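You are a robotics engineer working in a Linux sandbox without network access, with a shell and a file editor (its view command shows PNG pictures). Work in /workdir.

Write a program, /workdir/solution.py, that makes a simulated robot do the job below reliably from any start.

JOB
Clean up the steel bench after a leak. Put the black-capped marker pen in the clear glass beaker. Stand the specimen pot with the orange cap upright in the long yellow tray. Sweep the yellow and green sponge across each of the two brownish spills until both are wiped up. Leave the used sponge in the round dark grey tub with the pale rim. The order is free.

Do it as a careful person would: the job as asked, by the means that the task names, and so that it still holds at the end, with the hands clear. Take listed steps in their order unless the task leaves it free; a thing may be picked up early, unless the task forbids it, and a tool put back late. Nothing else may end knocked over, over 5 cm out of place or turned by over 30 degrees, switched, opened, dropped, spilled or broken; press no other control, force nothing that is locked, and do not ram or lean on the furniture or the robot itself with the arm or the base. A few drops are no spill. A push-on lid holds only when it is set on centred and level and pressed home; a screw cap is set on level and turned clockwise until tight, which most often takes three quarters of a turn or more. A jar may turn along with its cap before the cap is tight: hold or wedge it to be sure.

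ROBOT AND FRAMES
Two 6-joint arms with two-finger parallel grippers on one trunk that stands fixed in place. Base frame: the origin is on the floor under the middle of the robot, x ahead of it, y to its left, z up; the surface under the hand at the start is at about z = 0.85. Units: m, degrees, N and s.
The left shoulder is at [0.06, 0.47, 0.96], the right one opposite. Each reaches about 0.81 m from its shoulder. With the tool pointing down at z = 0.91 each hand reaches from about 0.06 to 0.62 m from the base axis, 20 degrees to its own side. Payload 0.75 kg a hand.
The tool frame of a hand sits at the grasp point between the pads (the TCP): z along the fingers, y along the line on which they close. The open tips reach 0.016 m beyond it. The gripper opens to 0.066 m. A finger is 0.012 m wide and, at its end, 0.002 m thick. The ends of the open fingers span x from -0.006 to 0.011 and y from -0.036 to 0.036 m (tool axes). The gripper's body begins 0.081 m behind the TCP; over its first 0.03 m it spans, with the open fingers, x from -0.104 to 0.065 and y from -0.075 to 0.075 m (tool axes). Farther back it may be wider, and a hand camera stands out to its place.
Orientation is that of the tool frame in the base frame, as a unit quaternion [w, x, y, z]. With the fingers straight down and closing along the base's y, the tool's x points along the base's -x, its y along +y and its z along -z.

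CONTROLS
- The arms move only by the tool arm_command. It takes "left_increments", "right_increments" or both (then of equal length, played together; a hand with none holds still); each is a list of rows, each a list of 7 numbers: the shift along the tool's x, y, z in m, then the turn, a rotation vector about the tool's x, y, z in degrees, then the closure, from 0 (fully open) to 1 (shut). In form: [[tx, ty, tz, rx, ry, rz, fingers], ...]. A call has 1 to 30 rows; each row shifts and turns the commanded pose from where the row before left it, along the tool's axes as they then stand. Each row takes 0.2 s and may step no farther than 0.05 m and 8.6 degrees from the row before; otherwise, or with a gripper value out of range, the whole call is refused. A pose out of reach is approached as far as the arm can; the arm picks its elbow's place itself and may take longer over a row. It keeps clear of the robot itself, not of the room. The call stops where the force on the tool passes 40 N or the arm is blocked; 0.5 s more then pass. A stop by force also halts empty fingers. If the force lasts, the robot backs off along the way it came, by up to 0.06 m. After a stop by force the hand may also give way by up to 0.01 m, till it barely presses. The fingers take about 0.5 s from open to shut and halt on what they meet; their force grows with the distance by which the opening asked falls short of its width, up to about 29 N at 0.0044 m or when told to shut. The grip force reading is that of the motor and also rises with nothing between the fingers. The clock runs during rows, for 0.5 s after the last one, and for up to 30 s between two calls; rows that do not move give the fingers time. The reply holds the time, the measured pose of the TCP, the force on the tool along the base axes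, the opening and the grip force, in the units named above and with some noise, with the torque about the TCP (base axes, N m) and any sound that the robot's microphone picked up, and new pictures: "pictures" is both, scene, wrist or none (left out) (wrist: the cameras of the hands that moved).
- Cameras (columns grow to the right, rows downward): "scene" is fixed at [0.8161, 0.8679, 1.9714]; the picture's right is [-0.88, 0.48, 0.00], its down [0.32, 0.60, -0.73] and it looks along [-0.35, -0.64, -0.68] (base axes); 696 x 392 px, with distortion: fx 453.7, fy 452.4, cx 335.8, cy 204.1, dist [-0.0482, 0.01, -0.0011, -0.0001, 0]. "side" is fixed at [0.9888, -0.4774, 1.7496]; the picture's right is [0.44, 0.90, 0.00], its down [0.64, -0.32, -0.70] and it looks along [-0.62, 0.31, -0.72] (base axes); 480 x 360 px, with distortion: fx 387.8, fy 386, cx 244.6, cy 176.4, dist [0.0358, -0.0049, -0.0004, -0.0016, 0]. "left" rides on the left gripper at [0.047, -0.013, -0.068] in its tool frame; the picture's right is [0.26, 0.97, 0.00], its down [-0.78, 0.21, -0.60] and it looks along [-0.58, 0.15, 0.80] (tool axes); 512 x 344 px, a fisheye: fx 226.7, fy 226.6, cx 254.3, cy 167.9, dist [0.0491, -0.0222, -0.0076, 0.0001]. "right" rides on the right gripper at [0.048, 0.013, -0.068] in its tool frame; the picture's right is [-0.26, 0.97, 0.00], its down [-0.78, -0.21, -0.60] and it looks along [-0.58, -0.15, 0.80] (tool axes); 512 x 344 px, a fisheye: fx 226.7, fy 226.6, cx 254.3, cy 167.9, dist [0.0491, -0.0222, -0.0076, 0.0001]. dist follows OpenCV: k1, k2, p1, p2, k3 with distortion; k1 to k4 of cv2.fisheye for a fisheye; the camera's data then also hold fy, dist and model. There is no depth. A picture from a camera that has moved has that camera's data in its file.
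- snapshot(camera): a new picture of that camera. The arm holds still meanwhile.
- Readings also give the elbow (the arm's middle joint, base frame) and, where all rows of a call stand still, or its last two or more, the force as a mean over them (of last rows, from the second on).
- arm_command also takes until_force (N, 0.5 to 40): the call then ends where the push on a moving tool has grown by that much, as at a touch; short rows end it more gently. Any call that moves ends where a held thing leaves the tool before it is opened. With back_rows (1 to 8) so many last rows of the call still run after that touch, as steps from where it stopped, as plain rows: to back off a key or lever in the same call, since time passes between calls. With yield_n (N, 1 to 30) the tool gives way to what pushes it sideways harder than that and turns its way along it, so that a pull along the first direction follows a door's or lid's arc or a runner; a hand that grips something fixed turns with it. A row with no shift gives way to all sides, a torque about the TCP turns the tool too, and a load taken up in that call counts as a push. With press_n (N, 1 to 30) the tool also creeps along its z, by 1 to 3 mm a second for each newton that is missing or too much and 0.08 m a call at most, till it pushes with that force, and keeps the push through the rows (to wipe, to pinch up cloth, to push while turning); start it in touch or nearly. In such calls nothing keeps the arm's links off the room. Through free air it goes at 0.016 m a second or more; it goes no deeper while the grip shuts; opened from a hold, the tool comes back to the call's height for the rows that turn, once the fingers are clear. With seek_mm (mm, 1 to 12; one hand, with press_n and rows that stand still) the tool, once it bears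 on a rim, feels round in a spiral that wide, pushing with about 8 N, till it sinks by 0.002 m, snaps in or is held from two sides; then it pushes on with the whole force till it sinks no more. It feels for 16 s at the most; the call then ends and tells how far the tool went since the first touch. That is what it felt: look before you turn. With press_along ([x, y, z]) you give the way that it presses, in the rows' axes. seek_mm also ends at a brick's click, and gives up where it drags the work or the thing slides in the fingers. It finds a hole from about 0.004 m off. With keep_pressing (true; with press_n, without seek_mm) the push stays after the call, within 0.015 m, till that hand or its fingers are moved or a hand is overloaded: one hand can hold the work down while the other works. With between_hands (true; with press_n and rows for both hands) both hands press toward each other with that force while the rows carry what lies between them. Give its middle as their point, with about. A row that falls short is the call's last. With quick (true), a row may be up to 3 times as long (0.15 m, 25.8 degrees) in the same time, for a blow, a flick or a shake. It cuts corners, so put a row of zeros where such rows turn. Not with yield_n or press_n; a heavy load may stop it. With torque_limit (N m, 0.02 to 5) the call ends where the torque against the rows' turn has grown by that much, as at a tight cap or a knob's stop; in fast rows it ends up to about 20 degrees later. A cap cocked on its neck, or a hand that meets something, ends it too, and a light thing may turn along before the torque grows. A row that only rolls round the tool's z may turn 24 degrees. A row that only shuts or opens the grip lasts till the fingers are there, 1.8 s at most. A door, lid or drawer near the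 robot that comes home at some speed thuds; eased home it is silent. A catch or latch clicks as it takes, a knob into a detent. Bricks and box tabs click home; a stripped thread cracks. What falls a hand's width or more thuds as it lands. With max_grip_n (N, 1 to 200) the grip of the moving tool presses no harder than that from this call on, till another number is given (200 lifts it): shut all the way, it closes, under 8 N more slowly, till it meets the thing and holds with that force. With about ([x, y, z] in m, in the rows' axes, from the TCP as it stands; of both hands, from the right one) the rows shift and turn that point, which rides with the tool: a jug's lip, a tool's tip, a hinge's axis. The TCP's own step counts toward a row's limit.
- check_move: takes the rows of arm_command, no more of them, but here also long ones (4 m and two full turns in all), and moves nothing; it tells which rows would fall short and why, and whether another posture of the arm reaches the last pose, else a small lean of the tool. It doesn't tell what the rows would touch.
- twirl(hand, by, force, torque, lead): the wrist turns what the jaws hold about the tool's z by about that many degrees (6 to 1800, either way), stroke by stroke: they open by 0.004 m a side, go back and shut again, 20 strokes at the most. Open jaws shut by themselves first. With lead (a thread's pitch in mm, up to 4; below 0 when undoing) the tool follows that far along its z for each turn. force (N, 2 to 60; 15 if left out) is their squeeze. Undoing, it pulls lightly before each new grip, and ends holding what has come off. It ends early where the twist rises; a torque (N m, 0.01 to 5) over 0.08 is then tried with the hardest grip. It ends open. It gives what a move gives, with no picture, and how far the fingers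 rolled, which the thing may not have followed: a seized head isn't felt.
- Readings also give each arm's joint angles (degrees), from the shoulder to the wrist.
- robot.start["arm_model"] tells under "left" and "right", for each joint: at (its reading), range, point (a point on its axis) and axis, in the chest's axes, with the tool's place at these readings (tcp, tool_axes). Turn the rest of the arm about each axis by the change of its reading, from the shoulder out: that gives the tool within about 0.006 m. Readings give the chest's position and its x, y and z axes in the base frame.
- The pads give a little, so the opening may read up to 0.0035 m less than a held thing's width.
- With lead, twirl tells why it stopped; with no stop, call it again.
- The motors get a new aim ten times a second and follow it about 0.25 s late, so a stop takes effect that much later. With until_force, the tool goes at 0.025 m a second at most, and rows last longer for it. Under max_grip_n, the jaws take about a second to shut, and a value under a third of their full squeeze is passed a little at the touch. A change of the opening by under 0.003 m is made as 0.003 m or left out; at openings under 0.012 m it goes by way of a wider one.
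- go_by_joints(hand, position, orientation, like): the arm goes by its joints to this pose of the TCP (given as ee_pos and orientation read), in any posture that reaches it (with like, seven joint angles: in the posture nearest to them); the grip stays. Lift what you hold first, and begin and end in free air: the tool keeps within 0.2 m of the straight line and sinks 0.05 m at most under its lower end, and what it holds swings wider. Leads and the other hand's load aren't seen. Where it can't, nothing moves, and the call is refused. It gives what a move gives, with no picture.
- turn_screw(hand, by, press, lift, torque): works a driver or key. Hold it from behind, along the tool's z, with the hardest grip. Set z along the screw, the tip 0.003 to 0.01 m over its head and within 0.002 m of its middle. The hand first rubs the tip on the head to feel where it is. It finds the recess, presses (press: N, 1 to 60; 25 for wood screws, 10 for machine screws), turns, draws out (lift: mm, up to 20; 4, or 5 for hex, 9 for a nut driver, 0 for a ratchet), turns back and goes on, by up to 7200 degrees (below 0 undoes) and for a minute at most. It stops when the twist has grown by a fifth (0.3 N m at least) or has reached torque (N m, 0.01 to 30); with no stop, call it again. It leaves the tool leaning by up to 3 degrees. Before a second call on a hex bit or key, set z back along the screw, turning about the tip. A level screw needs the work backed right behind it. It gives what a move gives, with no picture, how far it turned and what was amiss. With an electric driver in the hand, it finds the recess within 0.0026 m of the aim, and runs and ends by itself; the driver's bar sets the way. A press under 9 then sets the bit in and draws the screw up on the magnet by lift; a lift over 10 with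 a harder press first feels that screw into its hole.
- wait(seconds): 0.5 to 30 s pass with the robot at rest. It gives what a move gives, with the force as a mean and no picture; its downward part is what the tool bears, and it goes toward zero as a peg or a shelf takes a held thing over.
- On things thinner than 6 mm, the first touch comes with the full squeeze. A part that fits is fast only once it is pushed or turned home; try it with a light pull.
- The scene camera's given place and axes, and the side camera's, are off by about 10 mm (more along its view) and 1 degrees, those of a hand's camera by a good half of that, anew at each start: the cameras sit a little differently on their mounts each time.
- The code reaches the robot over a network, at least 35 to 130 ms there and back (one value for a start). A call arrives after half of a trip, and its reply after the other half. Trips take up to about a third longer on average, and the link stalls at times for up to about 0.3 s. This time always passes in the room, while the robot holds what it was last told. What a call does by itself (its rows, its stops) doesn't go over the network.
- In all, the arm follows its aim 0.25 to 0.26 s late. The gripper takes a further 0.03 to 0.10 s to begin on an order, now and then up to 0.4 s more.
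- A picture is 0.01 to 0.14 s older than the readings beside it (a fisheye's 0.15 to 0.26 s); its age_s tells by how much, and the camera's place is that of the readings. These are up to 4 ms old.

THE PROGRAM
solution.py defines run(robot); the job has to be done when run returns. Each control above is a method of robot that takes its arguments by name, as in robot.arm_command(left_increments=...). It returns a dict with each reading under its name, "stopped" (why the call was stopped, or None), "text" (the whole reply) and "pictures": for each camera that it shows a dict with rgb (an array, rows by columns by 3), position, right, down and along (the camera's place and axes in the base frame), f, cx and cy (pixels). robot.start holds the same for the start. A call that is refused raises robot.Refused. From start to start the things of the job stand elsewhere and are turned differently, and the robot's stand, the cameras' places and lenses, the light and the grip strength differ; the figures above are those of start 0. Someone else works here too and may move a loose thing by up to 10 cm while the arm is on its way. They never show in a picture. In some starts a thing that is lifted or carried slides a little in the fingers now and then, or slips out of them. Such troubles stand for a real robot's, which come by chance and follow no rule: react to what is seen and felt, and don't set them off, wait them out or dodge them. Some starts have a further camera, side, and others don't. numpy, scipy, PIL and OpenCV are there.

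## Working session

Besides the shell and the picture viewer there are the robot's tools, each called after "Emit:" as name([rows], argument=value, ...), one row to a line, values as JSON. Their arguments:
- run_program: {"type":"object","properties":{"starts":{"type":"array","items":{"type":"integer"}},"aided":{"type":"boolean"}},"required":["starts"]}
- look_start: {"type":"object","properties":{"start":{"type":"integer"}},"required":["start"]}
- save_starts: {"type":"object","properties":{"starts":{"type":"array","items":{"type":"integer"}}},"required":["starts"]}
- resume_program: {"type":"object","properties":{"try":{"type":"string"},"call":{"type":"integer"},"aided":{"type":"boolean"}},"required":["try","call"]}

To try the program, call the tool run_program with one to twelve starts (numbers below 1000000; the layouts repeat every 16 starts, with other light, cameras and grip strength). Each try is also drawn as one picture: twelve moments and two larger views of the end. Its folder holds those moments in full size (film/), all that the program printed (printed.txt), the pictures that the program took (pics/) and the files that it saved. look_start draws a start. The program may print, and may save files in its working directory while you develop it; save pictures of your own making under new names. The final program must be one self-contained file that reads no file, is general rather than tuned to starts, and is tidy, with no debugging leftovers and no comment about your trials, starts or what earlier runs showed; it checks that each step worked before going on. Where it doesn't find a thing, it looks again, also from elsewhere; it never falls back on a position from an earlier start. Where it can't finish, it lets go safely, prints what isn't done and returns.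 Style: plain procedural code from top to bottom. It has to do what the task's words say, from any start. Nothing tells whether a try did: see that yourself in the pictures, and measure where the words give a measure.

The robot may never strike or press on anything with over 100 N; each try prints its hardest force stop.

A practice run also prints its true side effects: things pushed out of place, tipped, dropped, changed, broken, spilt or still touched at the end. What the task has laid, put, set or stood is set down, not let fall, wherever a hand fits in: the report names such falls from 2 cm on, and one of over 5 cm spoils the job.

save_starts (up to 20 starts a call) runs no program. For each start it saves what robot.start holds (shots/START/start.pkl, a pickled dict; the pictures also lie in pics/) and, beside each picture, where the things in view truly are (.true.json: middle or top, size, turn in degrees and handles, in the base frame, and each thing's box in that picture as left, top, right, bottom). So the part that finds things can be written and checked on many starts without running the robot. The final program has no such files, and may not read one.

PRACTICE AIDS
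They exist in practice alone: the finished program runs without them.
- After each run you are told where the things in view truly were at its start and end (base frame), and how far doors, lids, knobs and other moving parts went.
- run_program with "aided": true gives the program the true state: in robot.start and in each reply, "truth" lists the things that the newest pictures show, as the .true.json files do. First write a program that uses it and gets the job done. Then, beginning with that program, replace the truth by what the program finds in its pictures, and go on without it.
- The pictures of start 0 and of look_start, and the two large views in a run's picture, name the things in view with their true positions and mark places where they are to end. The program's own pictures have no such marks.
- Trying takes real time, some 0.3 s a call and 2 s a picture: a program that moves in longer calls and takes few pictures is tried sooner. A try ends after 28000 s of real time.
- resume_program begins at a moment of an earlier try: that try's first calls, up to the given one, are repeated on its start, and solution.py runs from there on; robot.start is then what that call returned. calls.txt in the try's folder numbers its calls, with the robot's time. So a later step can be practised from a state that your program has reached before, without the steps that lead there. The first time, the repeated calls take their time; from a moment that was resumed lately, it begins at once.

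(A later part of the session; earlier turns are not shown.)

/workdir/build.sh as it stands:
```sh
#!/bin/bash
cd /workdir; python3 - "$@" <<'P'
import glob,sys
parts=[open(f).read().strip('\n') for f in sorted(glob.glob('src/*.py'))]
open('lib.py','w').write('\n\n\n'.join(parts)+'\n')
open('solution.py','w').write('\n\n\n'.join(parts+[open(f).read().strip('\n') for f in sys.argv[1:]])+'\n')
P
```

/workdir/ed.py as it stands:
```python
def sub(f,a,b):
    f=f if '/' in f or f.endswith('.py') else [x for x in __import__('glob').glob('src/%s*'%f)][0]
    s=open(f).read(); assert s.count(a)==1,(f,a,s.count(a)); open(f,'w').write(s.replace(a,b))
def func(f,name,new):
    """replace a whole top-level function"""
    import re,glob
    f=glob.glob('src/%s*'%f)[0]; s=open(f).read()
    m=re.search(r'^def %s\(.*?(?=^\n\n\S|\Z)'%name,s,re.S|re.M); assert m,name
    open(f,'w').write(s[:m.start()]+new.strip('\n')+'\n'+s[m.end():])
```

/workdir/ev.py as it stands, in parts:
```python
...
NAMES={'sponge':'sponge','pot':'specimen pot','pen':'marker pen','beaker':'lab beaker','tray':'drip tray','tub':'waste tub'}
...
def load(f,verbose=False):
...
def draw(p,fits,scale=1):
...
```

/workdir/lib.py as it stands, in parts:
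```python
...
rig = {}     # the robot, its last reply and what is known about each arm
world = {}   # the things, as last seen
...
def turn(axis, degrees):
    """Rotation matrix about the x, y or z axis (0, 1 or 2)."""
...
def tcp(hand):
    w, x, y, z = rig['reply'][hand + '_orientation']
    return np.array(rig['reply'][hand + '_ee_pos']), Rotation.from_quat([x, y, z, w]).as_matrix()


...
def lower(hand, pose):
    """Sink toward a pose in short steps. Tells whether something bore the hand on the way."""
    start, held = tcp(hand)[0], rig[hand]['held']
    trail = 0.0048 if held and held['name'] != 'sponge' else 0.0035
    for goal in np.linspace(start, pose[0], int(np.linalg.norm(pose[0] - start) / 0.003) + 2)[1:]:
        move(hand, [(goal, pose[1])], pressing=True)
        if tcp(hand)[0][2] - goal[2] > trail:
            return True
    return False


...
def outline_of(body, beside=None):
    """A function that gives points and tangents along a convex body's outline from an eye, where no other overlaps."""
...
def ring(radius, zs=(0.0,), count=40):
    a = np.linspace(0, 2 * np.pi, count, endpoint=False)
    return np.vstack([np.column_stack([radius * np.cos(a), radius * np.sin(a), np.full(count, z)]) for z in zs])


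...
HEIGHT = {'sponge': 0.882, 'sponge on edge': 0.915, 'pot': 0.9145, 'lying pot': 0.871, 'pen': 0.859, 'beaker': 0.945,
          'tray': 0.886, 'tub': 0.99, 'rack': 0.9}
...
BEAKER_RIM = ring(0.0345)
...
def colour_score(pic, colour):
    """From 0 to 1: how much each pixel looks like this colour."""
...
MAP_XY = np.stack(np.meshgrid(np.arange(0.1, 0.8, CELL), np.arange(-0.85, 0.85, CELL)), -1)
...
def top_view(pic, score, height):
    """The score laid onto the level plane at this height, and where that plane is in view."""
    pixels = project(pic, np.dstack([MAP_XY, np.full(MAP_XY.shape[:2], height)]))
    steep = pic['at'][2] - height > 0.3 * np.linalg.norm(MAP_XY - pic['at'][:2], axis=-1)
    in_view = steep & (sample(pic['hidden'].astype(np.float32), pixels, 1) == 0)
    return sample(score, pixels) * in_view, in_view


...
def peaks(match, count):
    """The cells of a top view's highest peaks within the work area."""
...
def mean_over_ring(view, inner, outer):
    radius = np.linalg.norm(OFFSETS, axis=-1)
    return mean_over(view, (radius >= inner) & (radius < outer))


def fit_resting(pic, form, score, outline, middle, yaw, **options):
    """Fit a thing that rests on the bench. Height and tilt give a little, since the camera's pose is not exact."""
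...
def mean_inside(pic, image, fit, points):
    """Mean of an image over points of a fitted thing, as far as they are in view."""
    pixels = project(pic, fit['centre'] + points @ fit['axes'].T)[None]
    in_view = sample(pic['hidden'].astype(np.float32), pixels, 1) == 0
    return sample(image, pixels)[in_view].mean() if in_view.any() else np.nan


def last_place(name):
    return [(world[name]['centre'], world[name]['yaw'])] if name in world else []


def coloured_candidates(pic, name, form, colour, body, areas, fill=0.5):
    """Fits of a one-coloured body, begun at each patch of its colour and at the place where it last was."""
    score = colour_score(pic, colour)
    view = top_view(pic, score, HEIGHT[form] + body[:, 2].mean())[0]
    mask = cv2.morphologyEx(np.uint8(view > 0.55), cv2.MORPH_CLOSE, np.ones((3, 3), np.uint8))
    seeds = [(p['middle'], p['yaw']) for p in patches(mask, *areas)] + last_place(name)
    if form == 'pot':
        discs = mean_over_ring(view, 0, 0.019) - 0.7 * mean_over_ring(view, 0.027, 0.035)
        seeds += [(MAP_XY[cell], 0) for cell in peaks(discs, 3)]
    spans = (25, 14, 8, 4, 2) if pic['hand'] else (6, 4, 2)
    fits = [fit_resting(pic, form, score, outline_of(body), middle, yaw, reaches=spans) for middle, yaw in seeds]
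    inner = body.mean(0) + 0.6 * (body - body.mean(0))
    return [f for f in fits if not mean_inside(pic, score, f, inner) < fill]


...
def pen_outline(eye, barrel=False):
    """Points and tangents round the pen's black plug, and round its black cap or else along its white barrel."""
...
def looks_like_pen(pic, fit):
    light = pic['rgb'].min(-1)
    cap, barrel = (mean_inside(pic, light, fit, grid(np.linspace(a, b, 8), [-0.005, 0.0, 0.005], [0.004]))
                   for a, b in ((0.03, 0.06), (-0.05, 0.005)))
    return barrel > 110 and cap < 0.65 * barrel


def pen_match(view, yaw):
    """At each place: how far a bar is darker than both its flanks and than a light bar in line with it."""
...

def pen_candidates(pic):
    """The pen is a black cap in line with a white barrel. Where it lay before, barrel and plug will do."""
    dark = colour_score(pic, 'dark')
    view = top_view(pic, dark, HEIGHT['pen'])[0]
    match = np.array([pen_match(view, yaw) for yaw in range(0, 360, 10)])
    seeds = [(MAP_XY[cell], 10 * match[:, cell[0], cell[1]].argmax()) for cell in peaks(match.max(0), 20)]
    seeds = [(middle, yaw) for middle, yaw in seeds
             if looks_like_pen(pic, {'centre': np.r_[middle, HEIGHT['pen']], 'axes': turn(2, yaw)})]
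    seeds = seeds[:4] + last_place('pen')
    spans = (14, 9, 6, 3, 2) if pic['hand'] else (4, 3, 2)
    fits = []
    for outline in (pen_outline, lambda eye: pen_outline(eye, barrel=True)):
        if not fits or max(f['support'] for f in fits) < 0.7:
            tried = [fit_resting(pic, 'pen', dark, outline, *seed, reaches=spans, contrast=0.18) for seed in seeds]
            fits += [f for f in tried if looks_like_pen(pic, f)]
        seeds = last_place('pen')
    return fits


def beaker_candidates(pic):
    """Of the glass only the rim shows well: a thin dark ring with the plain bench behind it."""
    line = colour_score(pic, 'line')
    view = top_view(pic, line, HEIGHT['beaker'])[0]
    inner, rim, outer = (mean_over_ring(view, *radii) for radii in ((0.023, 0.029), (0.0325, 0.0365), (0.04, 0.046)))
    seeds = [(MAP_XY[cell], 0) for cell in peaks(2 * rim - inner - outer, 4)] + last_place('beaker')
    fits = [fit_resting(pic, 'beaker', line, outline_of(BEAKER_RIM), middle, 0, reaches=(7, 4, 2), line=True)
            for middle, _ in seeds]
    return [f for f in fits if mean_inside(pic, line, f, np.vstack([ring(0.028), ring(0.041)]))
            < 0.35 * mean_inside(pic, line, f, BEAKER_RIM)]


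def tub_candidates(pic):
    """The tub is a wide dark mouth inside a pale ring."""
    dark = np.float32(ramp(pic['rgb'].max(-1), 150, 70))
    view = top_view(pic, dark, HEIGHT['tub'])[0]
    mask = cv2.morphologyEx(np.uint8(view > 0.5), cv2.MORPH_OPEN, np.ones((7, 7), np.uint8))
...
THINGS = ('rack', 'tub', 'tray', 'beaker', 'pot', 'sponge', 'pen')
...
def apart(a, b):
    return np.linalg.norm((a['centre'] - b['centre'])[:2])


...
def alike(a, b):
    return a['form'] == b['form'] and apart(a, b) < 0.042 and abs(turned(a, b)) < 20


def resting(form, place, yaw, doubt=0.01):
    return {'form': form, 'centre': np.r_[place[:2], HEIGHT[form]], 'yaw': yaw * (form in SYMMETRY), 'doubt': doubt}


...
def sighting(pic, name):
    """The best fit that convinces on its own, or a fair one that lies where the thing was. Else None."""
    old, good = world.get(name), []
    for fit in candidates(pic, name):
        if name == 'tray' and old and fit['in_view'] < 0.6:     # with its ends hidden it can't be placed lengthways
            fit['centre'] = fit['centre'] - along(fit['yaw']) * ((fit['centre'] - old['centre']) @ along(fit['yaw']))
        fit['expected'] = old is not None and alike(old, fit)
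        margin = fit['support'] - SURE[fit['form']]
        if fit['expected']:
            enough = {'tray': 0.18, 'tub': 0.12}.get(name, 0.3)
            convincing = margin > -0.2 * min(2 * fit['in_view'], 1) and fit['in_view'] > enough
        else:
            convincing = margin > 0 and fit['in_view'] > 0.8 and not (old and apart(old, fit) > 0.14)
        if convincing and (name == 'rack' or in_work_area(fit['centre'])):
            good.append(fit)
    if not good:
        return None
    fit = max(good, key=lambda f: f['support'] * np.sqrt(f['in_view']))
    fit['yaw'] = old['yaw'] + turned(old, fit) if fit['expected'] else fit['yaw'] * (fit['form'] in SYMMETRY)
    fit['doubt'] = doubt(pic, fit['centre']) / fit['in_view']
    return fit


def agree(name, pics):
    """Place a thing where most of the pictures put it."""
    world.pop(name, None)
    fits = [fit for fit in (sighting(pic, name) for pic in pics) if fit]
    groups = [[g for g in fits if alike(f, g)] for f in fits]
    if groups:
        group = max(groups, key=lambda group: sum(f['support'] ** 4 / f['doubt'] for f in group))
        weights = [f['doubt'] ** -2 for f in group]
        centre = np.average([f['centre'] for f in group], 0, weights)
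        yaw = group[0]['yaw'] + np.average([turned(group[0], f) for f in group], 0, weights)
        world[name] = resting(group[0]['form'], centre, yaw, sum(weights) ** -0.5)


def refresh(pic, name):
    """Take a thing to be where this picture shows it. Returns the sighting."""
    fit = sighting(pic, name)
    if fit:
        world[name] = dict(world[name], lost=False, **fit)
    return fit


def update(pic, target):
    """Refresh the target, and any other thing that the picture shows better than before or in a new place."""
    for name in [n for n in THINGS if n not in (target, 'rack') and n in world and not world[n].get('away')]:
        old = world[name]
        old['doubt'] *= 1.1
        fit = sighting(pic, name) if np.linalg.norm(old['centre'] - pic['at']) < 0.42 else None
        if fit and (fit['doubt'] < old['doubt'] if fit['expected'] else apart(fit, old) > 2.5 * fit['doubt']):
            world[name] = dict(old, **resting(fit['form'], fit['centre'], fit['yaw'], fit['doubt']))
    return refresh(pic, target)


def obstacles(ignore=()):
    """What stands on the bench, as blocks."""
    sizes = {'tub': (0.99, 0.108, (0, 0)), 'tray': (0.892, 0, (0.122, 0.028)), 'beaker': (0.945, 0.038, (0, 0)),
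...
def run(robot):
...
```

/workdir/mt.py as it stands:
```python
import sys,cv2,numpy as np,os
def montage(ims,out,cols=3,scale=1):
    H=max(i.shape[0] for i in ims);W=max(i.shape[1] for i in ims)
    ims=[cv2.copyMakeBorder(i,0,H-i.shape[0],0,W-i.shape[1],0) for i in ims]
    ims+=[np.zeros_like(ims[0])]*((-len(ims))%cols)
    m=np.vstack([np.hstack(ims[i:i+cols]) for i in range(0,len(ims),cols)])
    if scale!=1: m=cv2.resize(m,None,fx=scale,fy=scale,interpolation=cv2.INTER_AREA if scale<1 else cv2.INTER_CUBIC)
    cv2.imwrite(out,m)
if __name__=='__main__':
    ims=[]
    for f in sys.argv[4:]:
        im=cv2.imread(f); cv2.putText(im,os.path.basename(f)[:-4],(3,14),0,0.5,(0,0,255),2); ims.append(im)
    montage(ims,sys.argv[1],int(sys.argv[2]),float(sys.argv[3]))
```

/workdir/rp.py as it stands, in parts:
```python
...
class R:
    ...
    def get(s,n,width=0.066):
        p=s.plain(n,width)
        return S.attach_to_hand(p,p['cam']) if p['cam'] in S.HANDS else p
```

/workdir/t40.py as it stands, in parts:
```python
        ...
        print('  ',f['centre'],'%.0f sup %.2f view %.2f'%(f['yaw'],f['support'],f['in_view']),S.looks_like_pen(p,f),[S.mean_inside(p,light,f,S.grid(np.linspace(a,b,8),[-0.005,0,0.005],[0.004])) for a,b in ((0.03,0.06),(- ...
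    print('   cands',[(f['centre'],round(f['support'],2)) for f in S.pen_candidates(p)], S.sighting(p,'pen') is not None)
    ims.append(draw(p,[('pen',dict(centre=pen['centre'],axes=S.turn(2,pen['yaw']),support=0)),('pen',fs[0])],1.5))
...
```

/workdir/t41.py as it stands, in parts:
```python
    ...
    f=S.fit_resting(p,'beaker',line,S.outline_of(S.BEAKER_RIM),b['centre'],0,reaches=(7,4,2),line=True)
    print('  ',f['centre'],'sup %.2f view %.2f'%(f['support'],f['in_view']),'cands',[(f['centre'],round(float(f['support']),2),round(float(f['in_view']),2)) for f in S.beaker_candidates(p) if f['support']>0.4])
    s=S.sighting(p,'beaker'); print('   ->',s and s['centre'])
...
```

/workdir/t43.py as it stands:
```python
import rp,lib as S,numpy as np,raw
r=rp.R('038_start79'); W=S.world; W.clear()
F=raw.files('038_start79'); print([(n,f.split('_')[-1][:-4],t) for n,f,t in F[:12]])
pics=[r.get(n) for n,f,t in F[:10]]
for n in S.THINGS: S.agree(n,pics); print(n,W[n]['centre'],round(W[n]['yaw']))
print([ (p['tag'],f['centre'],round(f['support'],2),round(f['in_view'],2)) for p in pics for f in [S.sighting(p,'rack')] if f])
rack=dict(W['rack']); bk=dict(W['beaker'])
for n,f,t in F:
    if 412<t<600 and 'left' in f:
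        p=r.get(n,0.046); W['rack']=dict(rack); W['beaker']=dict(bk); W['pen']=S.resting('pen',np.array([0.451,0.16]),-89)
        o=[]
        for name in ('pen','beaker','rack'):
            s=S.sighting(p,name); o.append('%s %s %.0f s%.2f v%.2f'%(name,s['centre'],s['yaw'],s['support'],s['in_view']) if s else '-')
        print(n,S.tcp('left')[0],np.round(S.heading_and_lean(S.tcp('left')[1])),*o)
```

```bash
cd /workdir && sed -n 1,40p ev.py; python3 - <<'E'
import json,glob
for s in (15,79,12,76):
    T={}
    for f in glob.glob('shots/%d/pics/*.true.json'%s):
        d=json.load(open(f))
        for t in (d if isinstance(d,list) else d.get('things',[])): T[t['name']]=t
    print(s,[(k,v.get('middle') or v.get('top')) for k,v in T.items() if 'rack' in k or 'pen' in k])
E
```

```text
import pickle,glob,numpy as np,cv2,sys,time
import lib as S
from mt import montage
np.set_printoptions(linewidth=200,suppress=True,precision=3)
NAMES={'sponge':'sponge','pot':'specimen pot','pen':'marker pen','beaker':'lab beaker','tray':'drip tray','tub':'waste tub'}
def truth_xy(T,n):
    if n=='rack': return np.array(T['specimen pot']['centre'][:2])+[0.28,0.30]
    t=T[NAMES[n]]; return np.array((t.get('centre') or t['top'])[:2])
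def load(f,verbose=False):
    st,log,T=pickle.load(open(f,'rb')); out=[]
    for h in S.HANDS:
        S.rig[h]={'mount':(np.zeros(3),np.eye(3)),'held':None}
        rs=[r for r in log if r['hand']==h][:2]; S.rig['reply']=rs[-1]
        sup=S.measure_mount(h,[S.read_picture(st['pictures'][h])]+[S.read_picture(r['pictures'][h]) for r in rs])
        if verbose: print(f,h,'mount',sup,S.rig[h]['mount'][0]*1e3,np.degrees(S.Rotation.from_matrix(S.rig[h]['mount'][1]).as_rotvec()))
    T=dict(T)
    for i,r in enumerate(log):
        h=r['hand']; S.rig['reply']=r; p=S.read_picture(r['pictures'][h])
        if h in S.HANDS: S.attach_to_hand(p,h); p['tcp']=S.tcp(h)
        Ti=dict(T)
        for t in r['truth']:
            if t['name'] in('marker pen','sponge','lab beaker'): Ti[t['name']]=t
        p['tag']=f"{f.split('/')[1][4:]} {i} {r['tag']}"; p['T']=Ti; out.append(p)
    return out
BODY={'sponge':[S.SPONGE_PAD],'pot':[S.POT_CAP],'beaker':[S.BEAKER_RIM],'tray':[S.TRAY],'tub':[S.TUB_MOUTH],'rack':[S.RACK],'sponge on edge':[S.SPONGE_ON_EDGE],'lying pot':[S.LYING_CAP,S.LYING_BODY]}
def draw(p,fits,scale=1):
    im=p['rgb'][:,:,::-1].clip(0,255).astype(np.uint8).copy()
    im=cv2.resize(im,None,fx=scale,fy=scale,interpolation=cv2.INTER_CUBIC)
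    for c in cv2.findContours(cv2.resize(p['hidden'].astype(np.uint8),None,fx=scale,fy=scale),cv2.RETR_LIST,cv2.CHAIN_APPROX_NONE)[0]: cv2.drawContours(im,[c],0,(255,255,0),1)
    for n,f in fits:
        pts,_=(S.pen_outline if n=='pen' else S.outline_of(*BODY[f.get('form',n)]))((p['at']-f['centre'])@f['axes']); u=(S.project(p,f['centre']+pts@f['axes'].T)+.5)*scale-.5
        for a in u: cv2.circle(im,tuple(a.round().astype(int)),0,(255,0,255),-1 if scale<1.4 else 2)
        cv2.putText(im,f"{n[:3]}{f['support']:.2f}",tuple(u.mean(0).astype(int)),0,0.4,(0,0,255),1)
    cv2.putText(im,p.get('tag',''),(3,14),0,0.5,(0,0,255),2)
    return im
FILES=sorted(glob.glob('runs/00[45]_*/log.pkl'))
15 [('marker pen', None)]
79 [('marker pen', None)]
12 [('marker pen', None)]
76 [('marker pen', None)]
```

```bash
cd /workdir && cat > t48.py <<'E'
import os; os.environ['OMP_NUM_THREADS']='1'
import glob,json,numpy as np,lib as S,pv,multiprocessing as mp,pickle,cv2
cv2.setNumThreads(1)
def truth(s):
    T={}
    for f in glob.glob('shots/%d/pics/*.true.json'%(s%16)):
        d=json.load(open(f))
        for t in (d if isinstance(d,list) else d.get('things',[])): T[t['name']]=t
    return T
def job(run):
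    s=int(run.split('start')[1]); T=truth(s); tr=np.array(T['specimen pot']['centre'][:2])+[0.28,0.30]
    R=pv.rec(run); out=[]
    for i,r in enumerate(R):
        if 'rack' in r['world'] and (r['camera'] not in S.HANDS or np.linalg.norm(np.array(r['raw']['position'])-r['world']['rack']['centre'])>0.42): continue
        p=pv.get(run,i); old=S.world.get('rack')
        f=S.sighting(p,'rack')
        if f: out.append((run,i,r['camera'],old is not None,f['centre'][:2]-tr,f['yaw'],f['support'],f['in_view'],f['doubt'],f['expected'],None if old is None else old['centre'][:2]-tr))
    pv._c.clear()
    return out
if __name__=='__main__':
    runs=[os.path.basename(os.path.dirname(f)) for f in sorted(glob.glob('runs/03[1-5]*/pics.pkl'))]
    with mp.Pool(2) as P: R=sum(P.map(job,runs,1),[])
    pickle.dump(R,open('rack.pkl','wb'))
E
time python3 t48.py; python3 - <<'E'
import pickle,numpy as np
np.set_printoptions(linewidth=200,suppress=True,precision=1)
R=pickle.load(open('rack.pkl','rb'))
for lab,sel in (('survey hand',lambda r:not r[3] and r[2] in('left','right')),('survey fixed',lambda r:not r[3] and r[2] not in('left','right')),('later',lambda r:r[3] and r[9]),('later unexp',lambda r:r[3] and not r[9])):
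    for lo,hi in ((0,.6),(.6,.7),(.7,.8),(.8,.9),(.9,1.1)):
      for vlo,vhi in ((0,.6),(.6,.85),(.85,1.1)):
        X=[r for r in R if sel(r) and lo<=r[6]<hi and vlo<=r[7]<vhi]
        if X:
            e=1000*np.array([np.linalg.norm(r[4]) for r in X]); print(lab,lo,vlo,len(X),'err',np.percentile(e,[50,90,100]),'mean',1000*np.mean([r[4] for r in X],0),'doubt %.1f'%(1000*np.median([r[8] for r in X])))
print({r[0]:tuple(np.round(1000*r[10]).astype(int).tolist()) for r in R if r[3]})
E
```

```text
survey hand 0.6 0.85 11 err [ 18.8 801.2 805. ] mean [ -80.2 -210.8] doubt 35.5
survey hand 0.7 0.6 2 err [11.  18.1 19.9] mean [-8.  -6.5] doubt 38.0
survey hand 0.7 0.85 17 err [ 17.8 791.2 806.4] mean [ -73.9 -181.2] doubt 33.8
survey hand 0.8 0.6 2 err [16.9 19.7 20.4] mean [-11.2  -2.2] doubt 33.9
survey hand 0.8 0.85 16 err [ 13.2 410.9 793.1] mean [-41.6 -96. ] doubt 24.9
survey hand 0.9 0.6 1 err [3.6 3.6 3.6] mean [-1.8 -3.1] doubt 46.0
survey fixed 0.7 0.85 15 err [ 14.6  23.4 819.7] mean [-15.8 -57. ] doubt 25.0
survey fixed 0.8 0.85 21 err [ 13.6 807.1 824. ] mean [ -63.7 -183.9] doubt 25.0
later 0 0 5 err [ 17.1 797.7 797.7] mean [-106.9 -301.9] doubt 57.2
later 0 0.6 7 err [ 15.3 359.2 834.6] mean [ -31.9 -110.9] doubt 37.6
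later 0 0.85 9 err [ 18.5 801.4 802.2] mean [ -92.2 -244.8] doubt 50.4
later 0.6 0 11 err [ 11.   33.3 798.4] mean [-25.1 -69.4] doubt 65.5
later 0.6 0.6 16 err [ 16.5 806.2 817.3] mean [ -64.3 -187.9] doubt 51.7
later 0.6 0.85 4 err [403.9 801.4 802.4] mean [-139.3 -372.2] doubt 47.7
later 0.7 0 35 err [ 16.4 802.  817.6] mean [ -66.  -194.3] doubt 88.6
later 0.7 0.6 48 err [ 23.8 813.4 818.6] mean [ -91. -269.] doubt 83.9
later 0.7 0.85 36 err [ 13.6 794.6 808.9] mean [ -46.8 -123.1] doubt 50.9
later 0.8 0 43 err [ 23.5 794.8 807.1] mean [ -60.8 -170.4] doubt 95.6
later 0.8 0.6 35 err [ 12.3 782.5 802.1] mean [ -39.9 -127. ] doubt 56.0
later 0.8 0.85 20 err [ 12.1  21.9 794.5] mean [-14.1 -34.1] doubt 75.4
later 0.9 0 49 err [ 18.3 805.8 819.7] mean [ -83.4 -228.6] doubt 103.6
later 0.9 0.6 15 err [  6.6 482.8 797.8] mean [ -37.5 -100. ] doubt 32.4
later unexp 0.6 0.6 1 err [72.9 72.9 72.9] mean [ 56.1 -46.6] doubt 93.0
later unexp 0.6 0.85 3 err [47.9 72.  78. ] mean [39.5 12.3] doubt 91.8
later unexp 0.7 0.6 2 err [58.  76.  80.4] mean [45.2 -1.6] doubt 92.1
later unexp 0.7 0.85 3 err [37.7 41.8 42.8] mean [19.9  8.6] doubt 98.2
{'031_start33': (9, 1), '031_start34': (0, -1), '031_start35': (5, 1), '031_start36': (-7, 0), '031_start37': (0, -2), '031_start38': (-9, -5), '032_start39': (-263, -768), '032_start40': (-284, -758), '032_start41': (-16, -5), '032_start42': (-261, -754), '032_start43': (6, 5), '032_start44': (-18, -7), '033_start45': (-7, -14), '033_start46': (-1, -9), '033_start47': (-5, -4), '033_start48': (0, -12), '033_start49': (12, -2), '033_start50': (-3, -2), '034_start51': (11, -1), '034_start52': (-17, -6), '034_start53': (2, 3), '034_start54': (-5, -11), '034_start55': (-275, -760), '034_start56': (-267, -751), '035_start54': (-5, -12), '035_start57':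 (-18, -3), '035_start58': (-266, -747), '035_start59': (-8, -4), '035_start60': (-15, -13), '035_start61': (-6, 0)}
real	0m56.483s
user	1m45.366s
sys	0m4.632s
```

```bash
cd /workdir && python3 - <<'E'
import pickle,numpy as np
np.set_printoptions(linewidth=200,suppress=True,precision=1)
R=[r for r in pickle.load(open('rack.pkl','rb')) if np.linalg.norm(r[4])<0.3]
for lab,sel in (('survey hand',lambda r:not r[3] and r[2] in('left','right')),('survey fixed',lambda r:not r[3] and r[2] not in('left','right')),('later',lambda r:r[3] and r[9])):
    for lo,hi in ((0,.6),(.6,.7),(.7,.8),(.8,.9),(.9,1.1)):
      for vlo,vhi in ((0,.6),(.6,.85),(.85,1.1)):
        X=[r for r in R if sel(r) and lo<=r[6]<hi and vlo<=r[7]<vhi]
        if X:
            e=1000*np.array([np.linalg.norm(r[4]) for r in X]); print(lab,lo,vlo,len(X),'err',np.percentile(e,[50,90,100]),'mean',1000*np.mean([r[4] for r in X],0),'doubt %.1f'%(1000*np.median([r[8] for r in X])))
for lo,hi in ((0,.025),(.025,.035),(.035,.05),(.05,.08),(.08,1)):
  for s in (0.6,0.75):
    X=[r for r in R if r[3] and r[9] and lo<=r[8]<hi and r[6]>s]
    if X: e=1000*np.array([np.linalg.norm(r[4]) for r in X]); print('doubt',lo,s,len(X),np.percentile(e,[50,90,100]))
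E
python3 t43.py
```

```text
survey hand 0.6 0.85 8 err [ 8.4 29.3 31.1] mean [-7.4 -7.3] doubt 35.0
survey hand 0.7 0.6 2 err [11.  18.1 19.9] mean [-8.  -6.5] doubt 38.0
survey hand 0.7 0.85 13 err [13.3 34.1 35.4] mean [-12.4  -7.3] doubt 35.6
survey hand 0.8 0.6 2 err [16.9 19.7 20.4] mean [-11.2  -2.2] doubt 33.9
survey hand 0.8 0.85 14 err [ 9.4 22.5 29.5] mean [-9.4 -3.1] doubt 24.8
survey hand 0.9 0.6 1 err [3.6 3.6 3.6] mean [-1.8 -3.1] doubt 46.0
survey fixed 0.7 0.85 14 err [14.4 22.3 23.9] mean [ 1.3 -5.5] doubt 25.0
survey fixed 0.8 0.85 16 err [13.5 18.8 25.3] mean [ 0.8 -2.7] doubt 25.0
later 0 0 3 err [16.9 17.  17.1] mean [-5.4 -0.2] doubt 45.9
later 0 0.6 6 err [13.9 31.8 42.3] mean [4.7 3.3] doubt 36.7
later 0 0.85 6 err [17.  19.7 20.8] mean [-0.8  9.2] doubt 50.1
later 0.6 0 10 err [10.2 29.7 33.3] mean [-2.5 -0.6] doubt 60.1
later 0.6 0.6 12 err [14.1 22.5 28.8] mean [1.9 3.5] doubt 51.7
later 0.6 0.85 2 err [8.5 8.8 8.8] mean [-3.8  7.7] doubt 49.4
later 0.7 0 26 err [12.6 29.6 35.9] mean [1.7 0.1] doubt 59.2
later 0.7 0.6 31 err [ 8.8 24.9 32. ] mean [3.2 0.3] doubt 54.1
later 0.7 0.85 30 err [13.1 25.3 26. ] mean [-3.9  3.5] doubt 56.4
later 0.8 0 33 err [18.1 31.6 40.2] mean [-0.6  5.3] doubt 87.6
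later 0.8 0.6 29 err [10.  24.8 40.3] mean [4.4 1. ] doubt 45.3
later 0.8 0.85 19 err [11.6 21.5 24.3] mean [-0.3  3.3] doubt 75.5
later 0.9 0 34 err [13.7 25.3 38.3] mean [-3.   4.2] doubt 91.4
later 0.9 0.6 13 err [ 6.3 10.6 12.2] mean [-1.7  0. ] doubt 32.4
doubt 0 0.6 10 [ 5.4 18.5 21.4]
doubt 0 0.75 10 [ 5.4 18.5 21.4]
doubt 0.025 0.6 47 [ 9.1 21.  25.2]
doubt 0.025 0.75 36 [ 9.7 21.2 25.2]
doubt 0.035 0.6 37 [ 8.4 19.  30.6]
doubt 0.035 0.75 24 [ 8.4 18.1 30.6]
doubt 0.05 0.6 47 [11.  22.4 38.3]
doubt 0.05 0.75 30 [11.2 20.3 38.3]
doubt 0.08 0.6 96 [19.7 29.7 40.3]
doubt 0.08 0.75 76 [20.4 28.2 40.3]
[(5, 'right', 6.9), (8, 'right', 10.2), (12, 'right', 12.9), (17, 'left', 21.0), (20, 'left', 23.7), (24, 'left', 26.5), (27, 'left', 29.4), (31, 'left', 32.5), (33, 'scene', 33.8), (35, 'side', 34.9), (42, 'left', 60.8), (49, 'left', 66.9)]
rack [0.524 0.201 0.9  ] 92
tub [ 0.323 -0.47   0.99 ] 0
tray [0.332 0.41  0.886] 21
beaker [0.38  0.251 0.945] 0
pot [ 0.246 -0.081  0.914] 0
sponge [0.32  0.154 0.882] 4
pen [0.426 0.098 0.859] -88
[('17', array([0.518, 0.226, 0.904]), np.float64(0.75), np.float64(0.55)), ('20', array([0.524, 0.219, 0.905]), np.float64(0.85), np.float64(1.0)), ('27', array([0.544, 0.223, 0.916]), np.float64(0.86), np.float64(0.61)), ('35', array([0.525, 0.181, 0.9  ]), np.float64(0.69), np.float64(1.0))]
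378 [0.426 0.074 0.949] [ 92. -15.] pen [0.423 0.1   0.858] -87 s0.87 v1.00 - -
383 [0.426 0.061 0.898] [ 93. -15.] pen [0.445 0.16  0.863] -86 s0.84 v0.95 - -
389 [0.414 0.13  0.946] [60. 37.] pen [0.451 0.161 0.856] -86 s0.91 v0.75 - rack [0.528 0.222 0.9  ] 92 s0.89 v0.80
394 [0.44  0.162 0.89 ] [61. 37.] pen [0.453 0.164 0.856] -85 s0.73 v0.75 - rack [0.528 0.224 0.9  ] 93 s0.79 v0.70
397 [0.45  0.176 0.88 ] [66. 37.] pen [0.455 0.168 0.854] -83 s0.79 v0.65 - rack [0.53  0.224 0.899] 93 s0.89 v0.66
402 [0.403 0.212 1.134] [67. 37.] - beaker [0.388 0.247 0.943] 0 s1.00 v0.36 -
405 [0.39  0.248 1.076] [56.  1.] - beaker [0.384 0.251 0.945] 0 s1.00 v1.00 rack [0.534 0.222 0.905] 94 s0.87 v0.69
408 [0.355 0.311 1.055] [-64.   0.] pen [0.457 0.161 0.863] -85 s0.90 v1.00 beaker [0.385 0.254 0.949] 0 s0.96 v1.00 -
411 [0.444 0.285 1.057] [-153.   -0.] pen [0.457 0.157 0.86 ] -85 s0.98 v1.00 beaker [0.385 0.25  0.946] 0 s0.91 v1.00 rack [0.536 0.223 0.905] 94 s0.84 v0.80
415 [0.47  0.268 1.058] [-100.   30.] pen [0.451 0.156 0.862] -86 s0.97 v1.00 beaker [0.382 0.249 0.951] 0 s0.92 v0.78 rack [0.534 0.172 0.905] 95 s0.42 v0.96
418 [0.33  0.165 1.058] [-10.  30.] pen [0.447 0.158 0.854] -85 s0.98 v1.00 beaker [0.375 0.253 0.94 ] 0 s0.91 v1.00 rack [0.52  0.224 0.898] 93 s0.77 v0.94
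424 [0.33  0.164 1.059] [-10.  30.] pen [0.447 0.159 0.854] -85 s0.95 v1.00 beaker [0.375 0.254 0.939] 0 s0.86 v1.00 rack [0.521 0.224 0.897] 94 s0.77 v0.94
427 [0.377 0.253 1.069] [-4.  0.] pen [0.455 0.158 0.86 ] -85 s0.90 v0.97 beaker [0.383 0.251 0.945] 0 s1.00 v1.00 rack [0.531 0.225 0.906] 93 s0.77 v0.70
431 [0.443 0.279 1.056] [-154.   -0.] pen [0.456 0.158 0.861] -86 s0.97 v1.00 beaker [0.385 0.25  0.946] 0 s0.89 v1.00 rack [0.535 0.224 0.907] 94 s0.82 v0.78
435 [0.344 0.335 1.039] [-64.  15.] pen [0.458 0.159 0.862] -84 s0.82 v1.00 beaker [0.386 0.255 0.95 ] 0 s0.90 v1.00 rack [0.534 0.23  0.906] 94 s0.93 v0.71
438 [0.413 0.27  1.053] [-68.  -0.] pen [0.454 0.158 0.861] -85 s0.97 v1.00 beaker [0.383 0.25  0.946] 0 s0.95 v0.91 rack [0.531 0.226 0.906] 93 s0.83 v0.81
441 [0.344 0.111 1.058] [22. 30.] pen [0.447 0.158 0.854] -86 s0.90 v1.00 beaker [0.374 0.252 0.94 ] 0 s0.79 v1.00 rack [0.523 0.221 0.898] 93 s0.78 v0.96
447 [0.344 0.11  1.058] [22. 30.] pen [0.447 0.158 0.854] -86 s0.88 v1.00 beaker [0.374 0.252 0.939] 0 s0.78 v1.00 rack [0.523 0.22  0.899] 93 s0.80 v0.95
450 [0.374 0.252 1.073] [26.  0.] pen [0.456 0.157 0.859] -86 s0.92 v1.00 beaker [0.384 0.251 0.945] 0 s1.00 v1.00 rack [0.531 0.224 0.907] 93 s0.92 v0.62
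454 [0.443 0.283 1.055] [-154.   -0.] pen [0.457 0.158 0.861] -85 s0.98 v1.00 beaker [0.385 0.25  0.947] 0 s0.93 v1.00 rack [0.536 0.223 0.906] 94 s0.86 v0.79
458 [0.355 0.308 1.06 ] [-64.   0.] pen [0.458 0.159 0.862] -86 s0.88 v1.00 beaker [0.385 0.254 0.949] 0 s0.96 v1.00 -
461 [0.413 0.271 1.056] [-68.  30.] pen [0.45  0.158 0.866] -85 s0.92 v1.00 beaker [0.381 0.253 0.953] 0 s0.93 v0.57 rack [0.529 0.225 0.905] 93 s0.75 v1.00
464 [0.398 0.131 1.078] [21. 15.] pen [0.449 0.157 0.853] -85 s0.98 v1.00 beaker [0.376 0.249 0.942] 0 s0.71 v1.00 rack [0.524 0.218 0.902] 94 s0.76 v0.89
470 [0.398 0.131 1.078] [21. 15.] pen [0.447 0.156 0.858] -86 s0.98 v1.00 beaker [0.376 0.249 0.941] 0 s0.75 v1.00 rack [0.524 0.218 0.901] 94 s0.76 v0.89
473 [0.374 0.251 1.075] [25.  0.] pen [0.456 0.158 0.859] -86 s0.95 v1.00 beaker [0.383 0.251 0.945] 0 s1.00 v1.00 rack [0.531 0.224 0.907] 94 s0.94 v0.65
477 [0.444 0.282 1.056] [-154.   -0.] pen [0.457 0.157 0.861] -86 s0.98 v1.00 beaker [0.385 0.25  0.947] 0 s0.90 v1.00 rack [0.536 0.223 0.906] 94 s0.86 v0.79
480 [0.355 0.309 1.06 ] [-65.   0.] pen [0.458 0.159 0.862] -86 s0.88 v1.00 beaker [0.385 0.254 0.949] 0 s0.95 v1.00 -
```

```bash
cd /workdir && cat > e_.py <<'E'
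from ed import *
sub('30','''    """Sink toward a pose in short steps. Tells whether something bore the hand on the way."""''','''    """Sink toward a pose in short steps. Tells whether something bore the hand: it then trails or is pushed up."""''')
sub('30','''        if tcp(hand)[0][2] - goal[2] > trail:''','''        if tcp(hand)[0][2] - goal[2] > trail or rig['reply'][hand + '_contact_force'][2] > 15:''')
sub('70','''        weights = [f['doubt'] ** -2 for f in group]
''','''        weights = [f['support'] ** 4 / f['doubt'] ** 2 for f in group]
''')
E
python3 e_.py && ./build.sh && python3 t43.py | sed -n 2,9p; cat > t49.py <<'E'
import os; os.environ['OMP_NUM_THREADS']='1'
import glob,json,numpy as np,lib as S,pv,multiprocessing as mp,pickle,cv2
from ev import NAMES
cv2.setNumThreads(1)
def truth(s):
    T={}
    for f in sorted(glob.glob('shots/%d/pics/*.true.json'%(s%16))):
        d=json.load(open(f))
        for t in (d if isinstance(d,list) else d.get('things',[])):
            c=np.array((t.get('centre') or t['top'])[:2])
            if c[0]<0.6 and abs(c[1])<0.7: T[t['name']]=c
    T={n:T.get(v) for n,v in NAMES.items()}; T['rack']=T['pot']+[0.28,0.30]
    return T
def job(run):
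    s=int(run.split('start')[1]); T=truth(s)
    R=pv.rec(run); n=next(i for i,r in enumerate(R) if 'rack' in r['world'])
    pics=[pv.get(run,i) for i in range(n)]; S.world.clear(); out=[]
    for name in S.THINGS:
        S.world.pop(name,None)
        fs=[S.sighting(p,name) for p in pics]; S.agree(name,pics)
        if name in S.world and T[name] is not None:
            out.append((run,name,[(f['centre'][:2]-T[name],f['support'],f['doubt'],p['hand']) for f,p in zip(fs,pics) if f and S.alike(f,S.world[name])]))
    pv._c.clear()
    return out
if __name__=='__main__':
    runs=[os.path.basename(os.path.dirname(f)) for f in sorted(glob.glob('runs/03[1-5]*/pics.pkl'))]
    with mp.Pool(2) as P: R=sum(P.map(job,runs,1),[])
    pickle.dump(R,open('agree.pkl','wb'))
E
time python3 t49.py;  python3 - <<'E'
import pickle,numpy as np
np.set_printoptions(linewidth=200,suppress=True,precision=1)
R=pickle.load(open('agree.pkl','rb'))
for name in ('rack','tub','tray','beaker','pot','sponge','pen'):
    o=[]
    for k in (0,4,8):
        e=[1000*np.linalg.norm(np.average([f[0] for f in r[2]],0,[f[1]**k/f[2]**2 for f in r[2]])) for r in R if r[1]==name]
        o.append(np.percentile(e,[50,90,100]))
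    print(name,len(e),*o)
E
```

```text
rack [0.524 0.208 0.9  ] 92
tub [ 0.322 -0.47   0.99 ] 0
tray [0.334 0.409 0.886] 21
beaker [0.38  0.251 0.945] 0
pot [ 0.246 -0.08   0.914] 0
sponge [0.32  0.153 0.882] 4
pen [0.426 0.098 0.859] -88
[('17', array([0.518, 0.226, 0.903]), np.float64(0.73), np.float64(0.55)), ('20', array([0.524, 0.219, 0.905]), np.float64(0.85), np.float64(1.0)), ('27', array([0.544, 0.223, 0.916]), np.float64(0.86), np.float64(0.61)), ('35', array([0.525, 0.181, 0.9  ]), np.float64(0.69), np.float64(1.0))]
rack 30 [ 10.5 793.5 809.9] [ 10.7 793.6 811.9] [ 10.6 793.6 813.7]
tub 30 [ 8.5 18.5 25.5] [ 9.  20.5 25.5] [10.  24.1 26.7]
tray 30 [ 7.8 23.9 27.9] [ 9.  24.4 27.6] [10.  24.4 27.9]
beaker 30 [ 6.3 13.6 17.6] [ 6.4 14.2 17.2] [ 6.6 15.  17.1]
pot 30 [  8.2 799.2 805.2] [  8.2 799.  805.2] [  8.  798.8 805.1]
sponge 30 [ 7.4 15.6 21.2] [ 7.7 15.6 21. ] [ 7.7 15.6 21. ]
pen 30 [ 8.8 23.7 29.9] [ 7.7 23.2 30.2] [ 8.  22.8 30.5]
real	7m0.196s
user	13m19.538s
sys	0m31.364s
```

```bash
cd /workdir && cat > e_.py <<'E'
from ed import *
sub('70','''        weights = [f['support'] ** 4 / f['doubt'] ** 2 for f in group]
''','''        weights = [f['doubt'] ** -2 for f in group]
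''')
func('70','update','''
def update(pic, target):
    """Refresh the target, and any other thing that the picture shows better than before or in a new place."""
    for name in [n for n in THINGS if n != target and n in world and not world[n].get('away')]:
        old = world[name]
        old['doubt'] *= 1.1
        fit = sighting(pic, name) if np.linalg.norm(old['centre'] - pic['at']) < 0.42 else None
        if not fit or (name == 'rack' and not (fit['expected'] and fit['support'] > 0.75 and fit['doubt'] < 0.03)):
            continue     # the rack stays put, so only a good view from close by can place it better
        if fit['doubt'] < old['doubt'] if fit['expected'] else apart(fit, old) > 2.5 * fit['doubt']:
            world[name] = dict(old, **resting(fit['form'], fit['centre'], fit['yaw'], fit['doubt']))
    return refresh(pic, target)
''')
sub('60','''def coloured_candidates(''','''def fits_nearby(pic, name, fits, fit_at, needed):
    """Where a hand's picture gave no fit with the needed support: such fits begun round the thing's last place."""
    if not pic['hand'] or any(f['support'] > needed and f['in_view'] > 0.3 for f in fits):
        return []
    shifts = np.vstack([ring(0.013, count=6), ring(0.026, count=12)])
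    tried = [fit_at(centre + shift, yaw) for centre, yaw in last_place(name) for shift in shifts]
    return [f for f in tried if f and f['support'] > needed]


def coloured_candidates(''')
func('60','pen_candidates','''
def pen_candidates(pic):
    """The pen is a black cap in line with a white barrel. Where it lay before, barrel and plug will do."""
    dark, spans = colour_score(pic, 'dark'), (14, 9, 6, 3, 2) if pic['hand'] else (4, 3, 2)

    def fit_at(middle, yaw, barrel=False):
        fit = fit_resting(pic, 'pen', dark, lambda eye: pen_outline(eye, barrel), middle, yaw,
                          reaches=spans, contrast=0.18)
        return fit if looks_like_pen(pic, fit) else None

    view = top_view(pic, dark, HEIGHT['pen'])[0]
    match = np.array([pen_match(view, yaw) for yaw in range(0, 360, 10)])
    seeds = [(MAP_XY[cell], 10 * match[:, cell[0], cell[1]].argmax()) for cell in peaks(match.max(0), 20)]
    seeds = [(middle, yaw) for middle, yaw in seeds
             if looks_like_pen(pic, {'centre': np.r_[middle, HEIGHT['pen']], 'axes': turn(2, yaw)})]
    fits = [f for f in (fit_at(*seed) for seed in seeds[:4] + last_place('pen')) if f]
    fits += fits_nearby(pic, 'pen', fits, fit_at, 0.7)
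    if not any(f['support'] > 0.7 for f in fits):
        fits += [f for f in (fit_at(*seed, barrel=True) for seed in last_place('pen')) if f]
    return fits
''')
func('60','beaker_candidates','''
def beaker_candidates(pic):
    """Of the glass only the rim shows well: a thin dark ring with the plain bench behind it."""
    line = colour_score(pic, 'line')

    def fit_at(middle, yaw):
        fit = fit_resting(pic, 'beaker', line, outline_of(BEAKER_RIM), middle, yaw, reaches=(7, 4, 2), line=True)
        beside = mean_inside(pic, line, fit, np.vstack([ring(0.028), ring(0.041)]))
        return fit if beside < 0.35 * mean_inside(pic, line, fit, BEAKER_RIM) else None

    view = top_view(pic, line, HEIGHT['beaker'])[0]
    inner, rim, outer = (mean_over_ring(view, *radii) for radii in ((0.023, 0.029), (0.0325, 0.0365), (0.04, 0.046)))
    seeds = [(MAP_XY[cell], 0) for cell in peaks(2 * rim - inner - outer, 4)] + last_place('beaker')
    fits = [f for f in (fit_at(*seed) for seed in seeds) if f]
    return fits + fits_nearby(pic, 'beaker', fits, fit_at, 0.8)
''')
E
python3 e_.py && ./build.sh && python3 t40.py && cp v/a.png v/b.png && python3 t41.py
```

```text
[0.009 0.003 0.009]
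{'form': 'pen', 'centre': array([0.428, 0.162, 0.859]), 'yaw': np.float64(-4.181340013513471), 'doubt': np.float64(0.018852584419972417)}
620 [0.349 0.156 0.954] [-6. 20.]
   [0.43  0.181 0.843] -3 sup 0.93 view 1.00 True [np.float32(68.72588), np.float32(201.89153)]
   [0.417 0.163 0.867] -15 sup 0.31 view 1.00 False [np.float32(219.1606), np.float32(192.79266)]
   cands [(array([0.385, 0.205, 0.845]), np.float64(0.22)), (array([0.371, 0.404, 0.862]), np.float64(0.51)), (array([0.43 , 0.181, 0.843]), np.float64(0.93))] True
647 [0.319 0.175 0.938] [-3. 37.]
   [0.435 0.148 0.856] -0 sup 0.13 view 1.00 True [np.float32(122.129524), np.float32(210.5476)]
   [0.448 0.168 0.872] -6 sup 0.24 view 1.00 True [np.float32(102.835915), np.float32(178.55968)]
   cands [(array([0.398, 0.197, 0.845]), np.float64(0.45)), (array([0.367, 0.427, 0.851]), np.float64(0.44)), (array([0.435, 0.148, 0.856]), np.float64(0.13)), (array([0.435, 0.197, 0.84 ]), np.float64(0.82)), (array([0.435, 0.197, 0.84 ]), np.float64(0.82)), (array([0.434, 0.197, 0.841]), np.float64(0.82))] True
675 [0.317 0.175 0.94 ] [-6. 37.]
   [0.433 0.15  0.857] -1 sup 0.15 view 1.00 True [np.float32(141.08226), np.float32(236.45534)]
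   [0.455 0.169 0.87 ] -7 sup 0.18 view 1.00 True [np.float32(117.723175), np.float32(207.55122)]
   cands [(array([0.317, 0.207, 0.841]), np.float64(0.43)), (array([0.433, 0.15 , 0.857]), np.float64(0.15)), (array([0.436, 0.196, 0.84 ]), np.float64(0.85)), (array([0.435, 0.196, 0.84 ]), np.float64(0.88)), (array([0.436, 0.196, 0.84 ]), np.float64(0.85))] True
701 [0.382 0.171 0.958] [-5. -0.]
   [0.432 0.169 0.854] -3 sup 0.93 view 1.00 True [np.float32(66.9521), np.float32(203.10518)]
   [0.431 0.169 0.855] -4 sup 0.80 view 1.00 True [np.float32(65.18302), np.float32(202.78969)]
   cands [(array([0.432, 0.169, 0.854]), np.float64(0.97)), (array([0.522, 0.203, 0.848]), np.float64(0.35)), (array([0.525, 0.164, 0.861]), np.float64(0.4)), (array([0.432, 0.169, 0.854]), np.float64(0.93))] True
{'name': 'pen', 'form': 'pen', 'centre': array([-0.049, -0.002,  0.011]), 'axes': array([[-0.997, -0.024, -0.079],
       [-0.025,  1.   ,  0.004],
       [ 0.079,  0.005, -0.997]])}
{'form': 'beaker', 'centre': array([0.469, 0.261, 0.945]), 'yaw': np.float64(0.0), 'doubt': np.float64(0.014428860460302978)}
{'form': 'beaker', 'centre': array([0.469, 0.262, 0.945]), 'yaw': np.float64(0.0), 'doubt': np.float64(0.01423091654210834)}
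271 [0.416 0.27  1.154] [-136.  -93.] share 0.65
   [0.462 0.268 0.943] sup 0.29 view 0.61 cands [(array([0.461, 0.285, 0.925]), 0.82, 0.76), (array([0.46 , 0.284, 0.929]), 0.91, 0.72)]
   -> [0.46  0.284 0.929]
287 [0.478 0.264 1.106] [-136.  -78.] share 0.45
   [0.466 0.242 0.946] sup 0.28 view 0.50 cands [(array([0.46 , 0.28 , 0.947]), 1.0, 0.17), (array([0.461, 0.28 , 0.947]), 1.0, 0.19), (array([0.46 , 0.28 , 0.946]), 1.0, 0.16), (array([0.459, 0.281, 0.945]), 1.0, 0.14)]
   -> None
290 [0.505 0.348 1.159] [-135.  -63.] share 0.85
   [0.466 0.264 0.935] sup 1.00 view 0.75 cands [(array([0.465, 0.265, 0.938]), 1.0, 0.75), (array([0.466, 0.264, 0.935]), 1.0, 0.75)]
   -> [0.465 0.265 0.938]
293 [0.473 0.27  1.097] [-135.  -78.] share 0.53
   [0.469 0.262 0.945] sup 0.00 view 0.59 cands [(array([0.461, 0.282, 0.942]), 1.0, 0.3), (array([0.461, 0.282, 0.943]), 0.96, 0.3), (array([0.461, 0.282, 0.943]), 1.0, 0.3)]
   -> None
309 [0.481 0.265 1.107] [-165.  -71.] share 0.45
   [0.476 0.264 0.947] sup 0.15 view 0.41 cands [(array([0.467, 0.279, 0.945]), 1.0, 0.15)]
   -> None
312 [0.422 0.166 1.107] [-166.  -56.] share 0.85
   [0.475 0.264 0.949] sup 0.29 view 0.97 cands [(array([0.452, 0.28 , 0.923]), 0.95, 0.76), (array([0.451, 0.277, 0.929]), 0.97, 0.76)]
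   -> [0.451 0.277 0.929]
722 [0.479 0.269 1.111] [-165.  -77.] share 0.53
   [0.469 0.281 0.948] sup 0.46 view 0.35 cands [(array([0.469, 0.281, 0.948]), 0.46, 0.35), (array([0.467, 0.284, 0.942]), 0.91, 0.29), (array([0.467, 0.284, 0.943]), 0.95, 0.28), (array([0.467, 0.284, 0.943]), 0.95, 0.28), (array([0.466, 0.284, 0.944]), 0.95, 0.28), (array([0.467, 0.284, 0.944]), 0.91, 0.28)]
   -> None
725 [0.422 0.17  1.162] [-165.  -47.] share 1.00
   [0.477 0.267 0.951] sup 0.25 view 1.00 cands [(array([0.449, 0.267, 0.933]), 1.0, 0.76)]
   -> [0.449 0.267 0.933]
728 [0.457 0.276 1.099] [-165.  -76.] share 0.50
   [0.475 0.286 0.946] sup 0.35 view 0.21 cands []
   -> None
```

```bash
cd /workdir && cat > e_.py <<'E'
from ed import *
sub('70',"{'tray': 0.18, 'tub': 0.12}.get(name, 0.3)","{'tray': 0.18, 'tub': 0.12, 'beaker': 0.25}.get(name, 0.3)")
E
python3 e_.py && ./build.sh && cat > t50.py <<'E'
import os; os.environ['OMP_NUM_THREADS']='1'
import glob,sys,time,numpy as np,lib as S,lib_old as O,pv,multiprocessing as mp,pickle,cv2
cv2.setNumThreads(1)
O.world=S.world; O.rig=S.rig
def job(run):
    R=pv.rec(run); out=[]; n=0; ts=[0,0]
    for i,r in enumerate(R):
        if r['camera'] not in S.HANDS: continue
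        names=[n for n in ('pen','beaker') if n in r['world'] and not r['world'][n].get('away') and np.linalg.norm(np.array(r['raw']['position'])-r['world'][n]['centre'])<0.42]
        if not names: continue
        p=pv.get(run,i)
        for name in names:
            t=time.time(); a=O.sighting(p,name); ts[0]+=time.time()-t
            t=time.time(); b=S.sighting(p,name); ts[1]+=time.time()-t; n+=1
            if (a is None)!=(b is None) or (a and S.apart(a,b)>0.004):
                out.append((run,i,name,S.world[name]['centre'],S.world[name].get('lost'),a,b))
    pv._c.clear()
    return out,n,ts
if __name__=='__main__':
    runs=[os.path.basename(os.path.dirname(f)) for f in sorted(glob.glob('runs/03[1-5]*/pics.pkl'))]
    with mp.Pool(2) as P: R=P.map(job,runs,1)
    print(sum(r[1] for r in R),np.sum([r[2] for r in R],0))
    R=sum([r[0] for r in R],[]); pickle.dump(R,open('diff.pkl','wb'))
    d=lambda f,w: f and '%s s%.2f v%.2f'%(np.round(1000*(f['centre']-w)).astype(int),f['support'],f['in_view'])
    for run,i,name,w,lost,a,b in R: print(run,i,name,'lost' if lost else '',d(a,w),'->',d(b,w))
E
time timeout 570 python3 t50.py
```

```text
real	9m30.011s
user	0m0.306s
sys	0m0.036s
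```

```bash
cd /workdir && pkill -f t50.py; sleep 1; sed -i "s/runs\/03\[1-5\]\*/runs\/03[3-5]*/" t50.py && (nohup python3 t50.py > t50.out 2>&1 &) ; sleep 560; cat t50.out
```

```text
985 [386.0524 503.0171]
033_start46 15 beaker  None -> [-5 -1  8] s1.00 v0.30
033_start47 16 pen  None -> [-2  9 -1] s1.00 v0.57
033_start47 51 beaker  None -> [-7  1 -3] s1.00 v0.29
033_start47 53 beaker  None -> [ 1  2 -1] s1.00 v0.26
034_start53 14 beaker  [-6 25  5] s0.72 v1.00 -> [ -1   5 -11] s0.84 v1.00
034_start53 16 pen  None -> [ 10 -37 -43] s0.86 v0.85
034_start53 16 beaker  None -> [-5 10 -6] s0.88 v0.71
034_start55 17 beaker  None -> [-21  -2   0] s0.90 v0.26
034_start55 27 beaker  None -> [ 3  1 -4] s1.00 v0.30
034_start55 28 beaker  None -> [ 4  2 -5] s1.00 v0.30
034_start56 16 beaker  None -> [-7 14  0] s0.97 v0.39
034_start56 29 pen  [-12  -2   4] s0.84 v0.39 -> None
034_start56 31 pen  [-13  -5   6] s1.00 v0.33 -> [ 26  11 -30] s0.71 v0.70
035_start57 17 beaker  [ 6 -4  8] s0.79 v0.60 -> [ 3  1 14] s0.96 v0.57
035_start57 38 beaker  None -> [ -6  27 -34] s0.93 v0.34
035_start59 15 beaker  None -> [-7 -1  6] s0.88 v0.30
035_start59 16 beaker  None -> [0 5 1] s0.82 v0.28
```

```bash
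cd /workdir && cat > t51.py <<'E'
import pickle,sys,numpy as np,lib as S,pv
from mt import montage
from ev import draw
R=pickle.load(open('diff.pkl','rb')); ims=[]
for run,i,name,w,lost,a,b in R:
    if b and np.linalg.norm(b['centre']-w)>0.015 or (a and not b):
        p=pv.get(run,i); ims.append(draw(p,[(name,b or a)],1.25))
montage(ims,'v/a.png',3,1)
E
python3 t51.py
```

```text
(no output)
```

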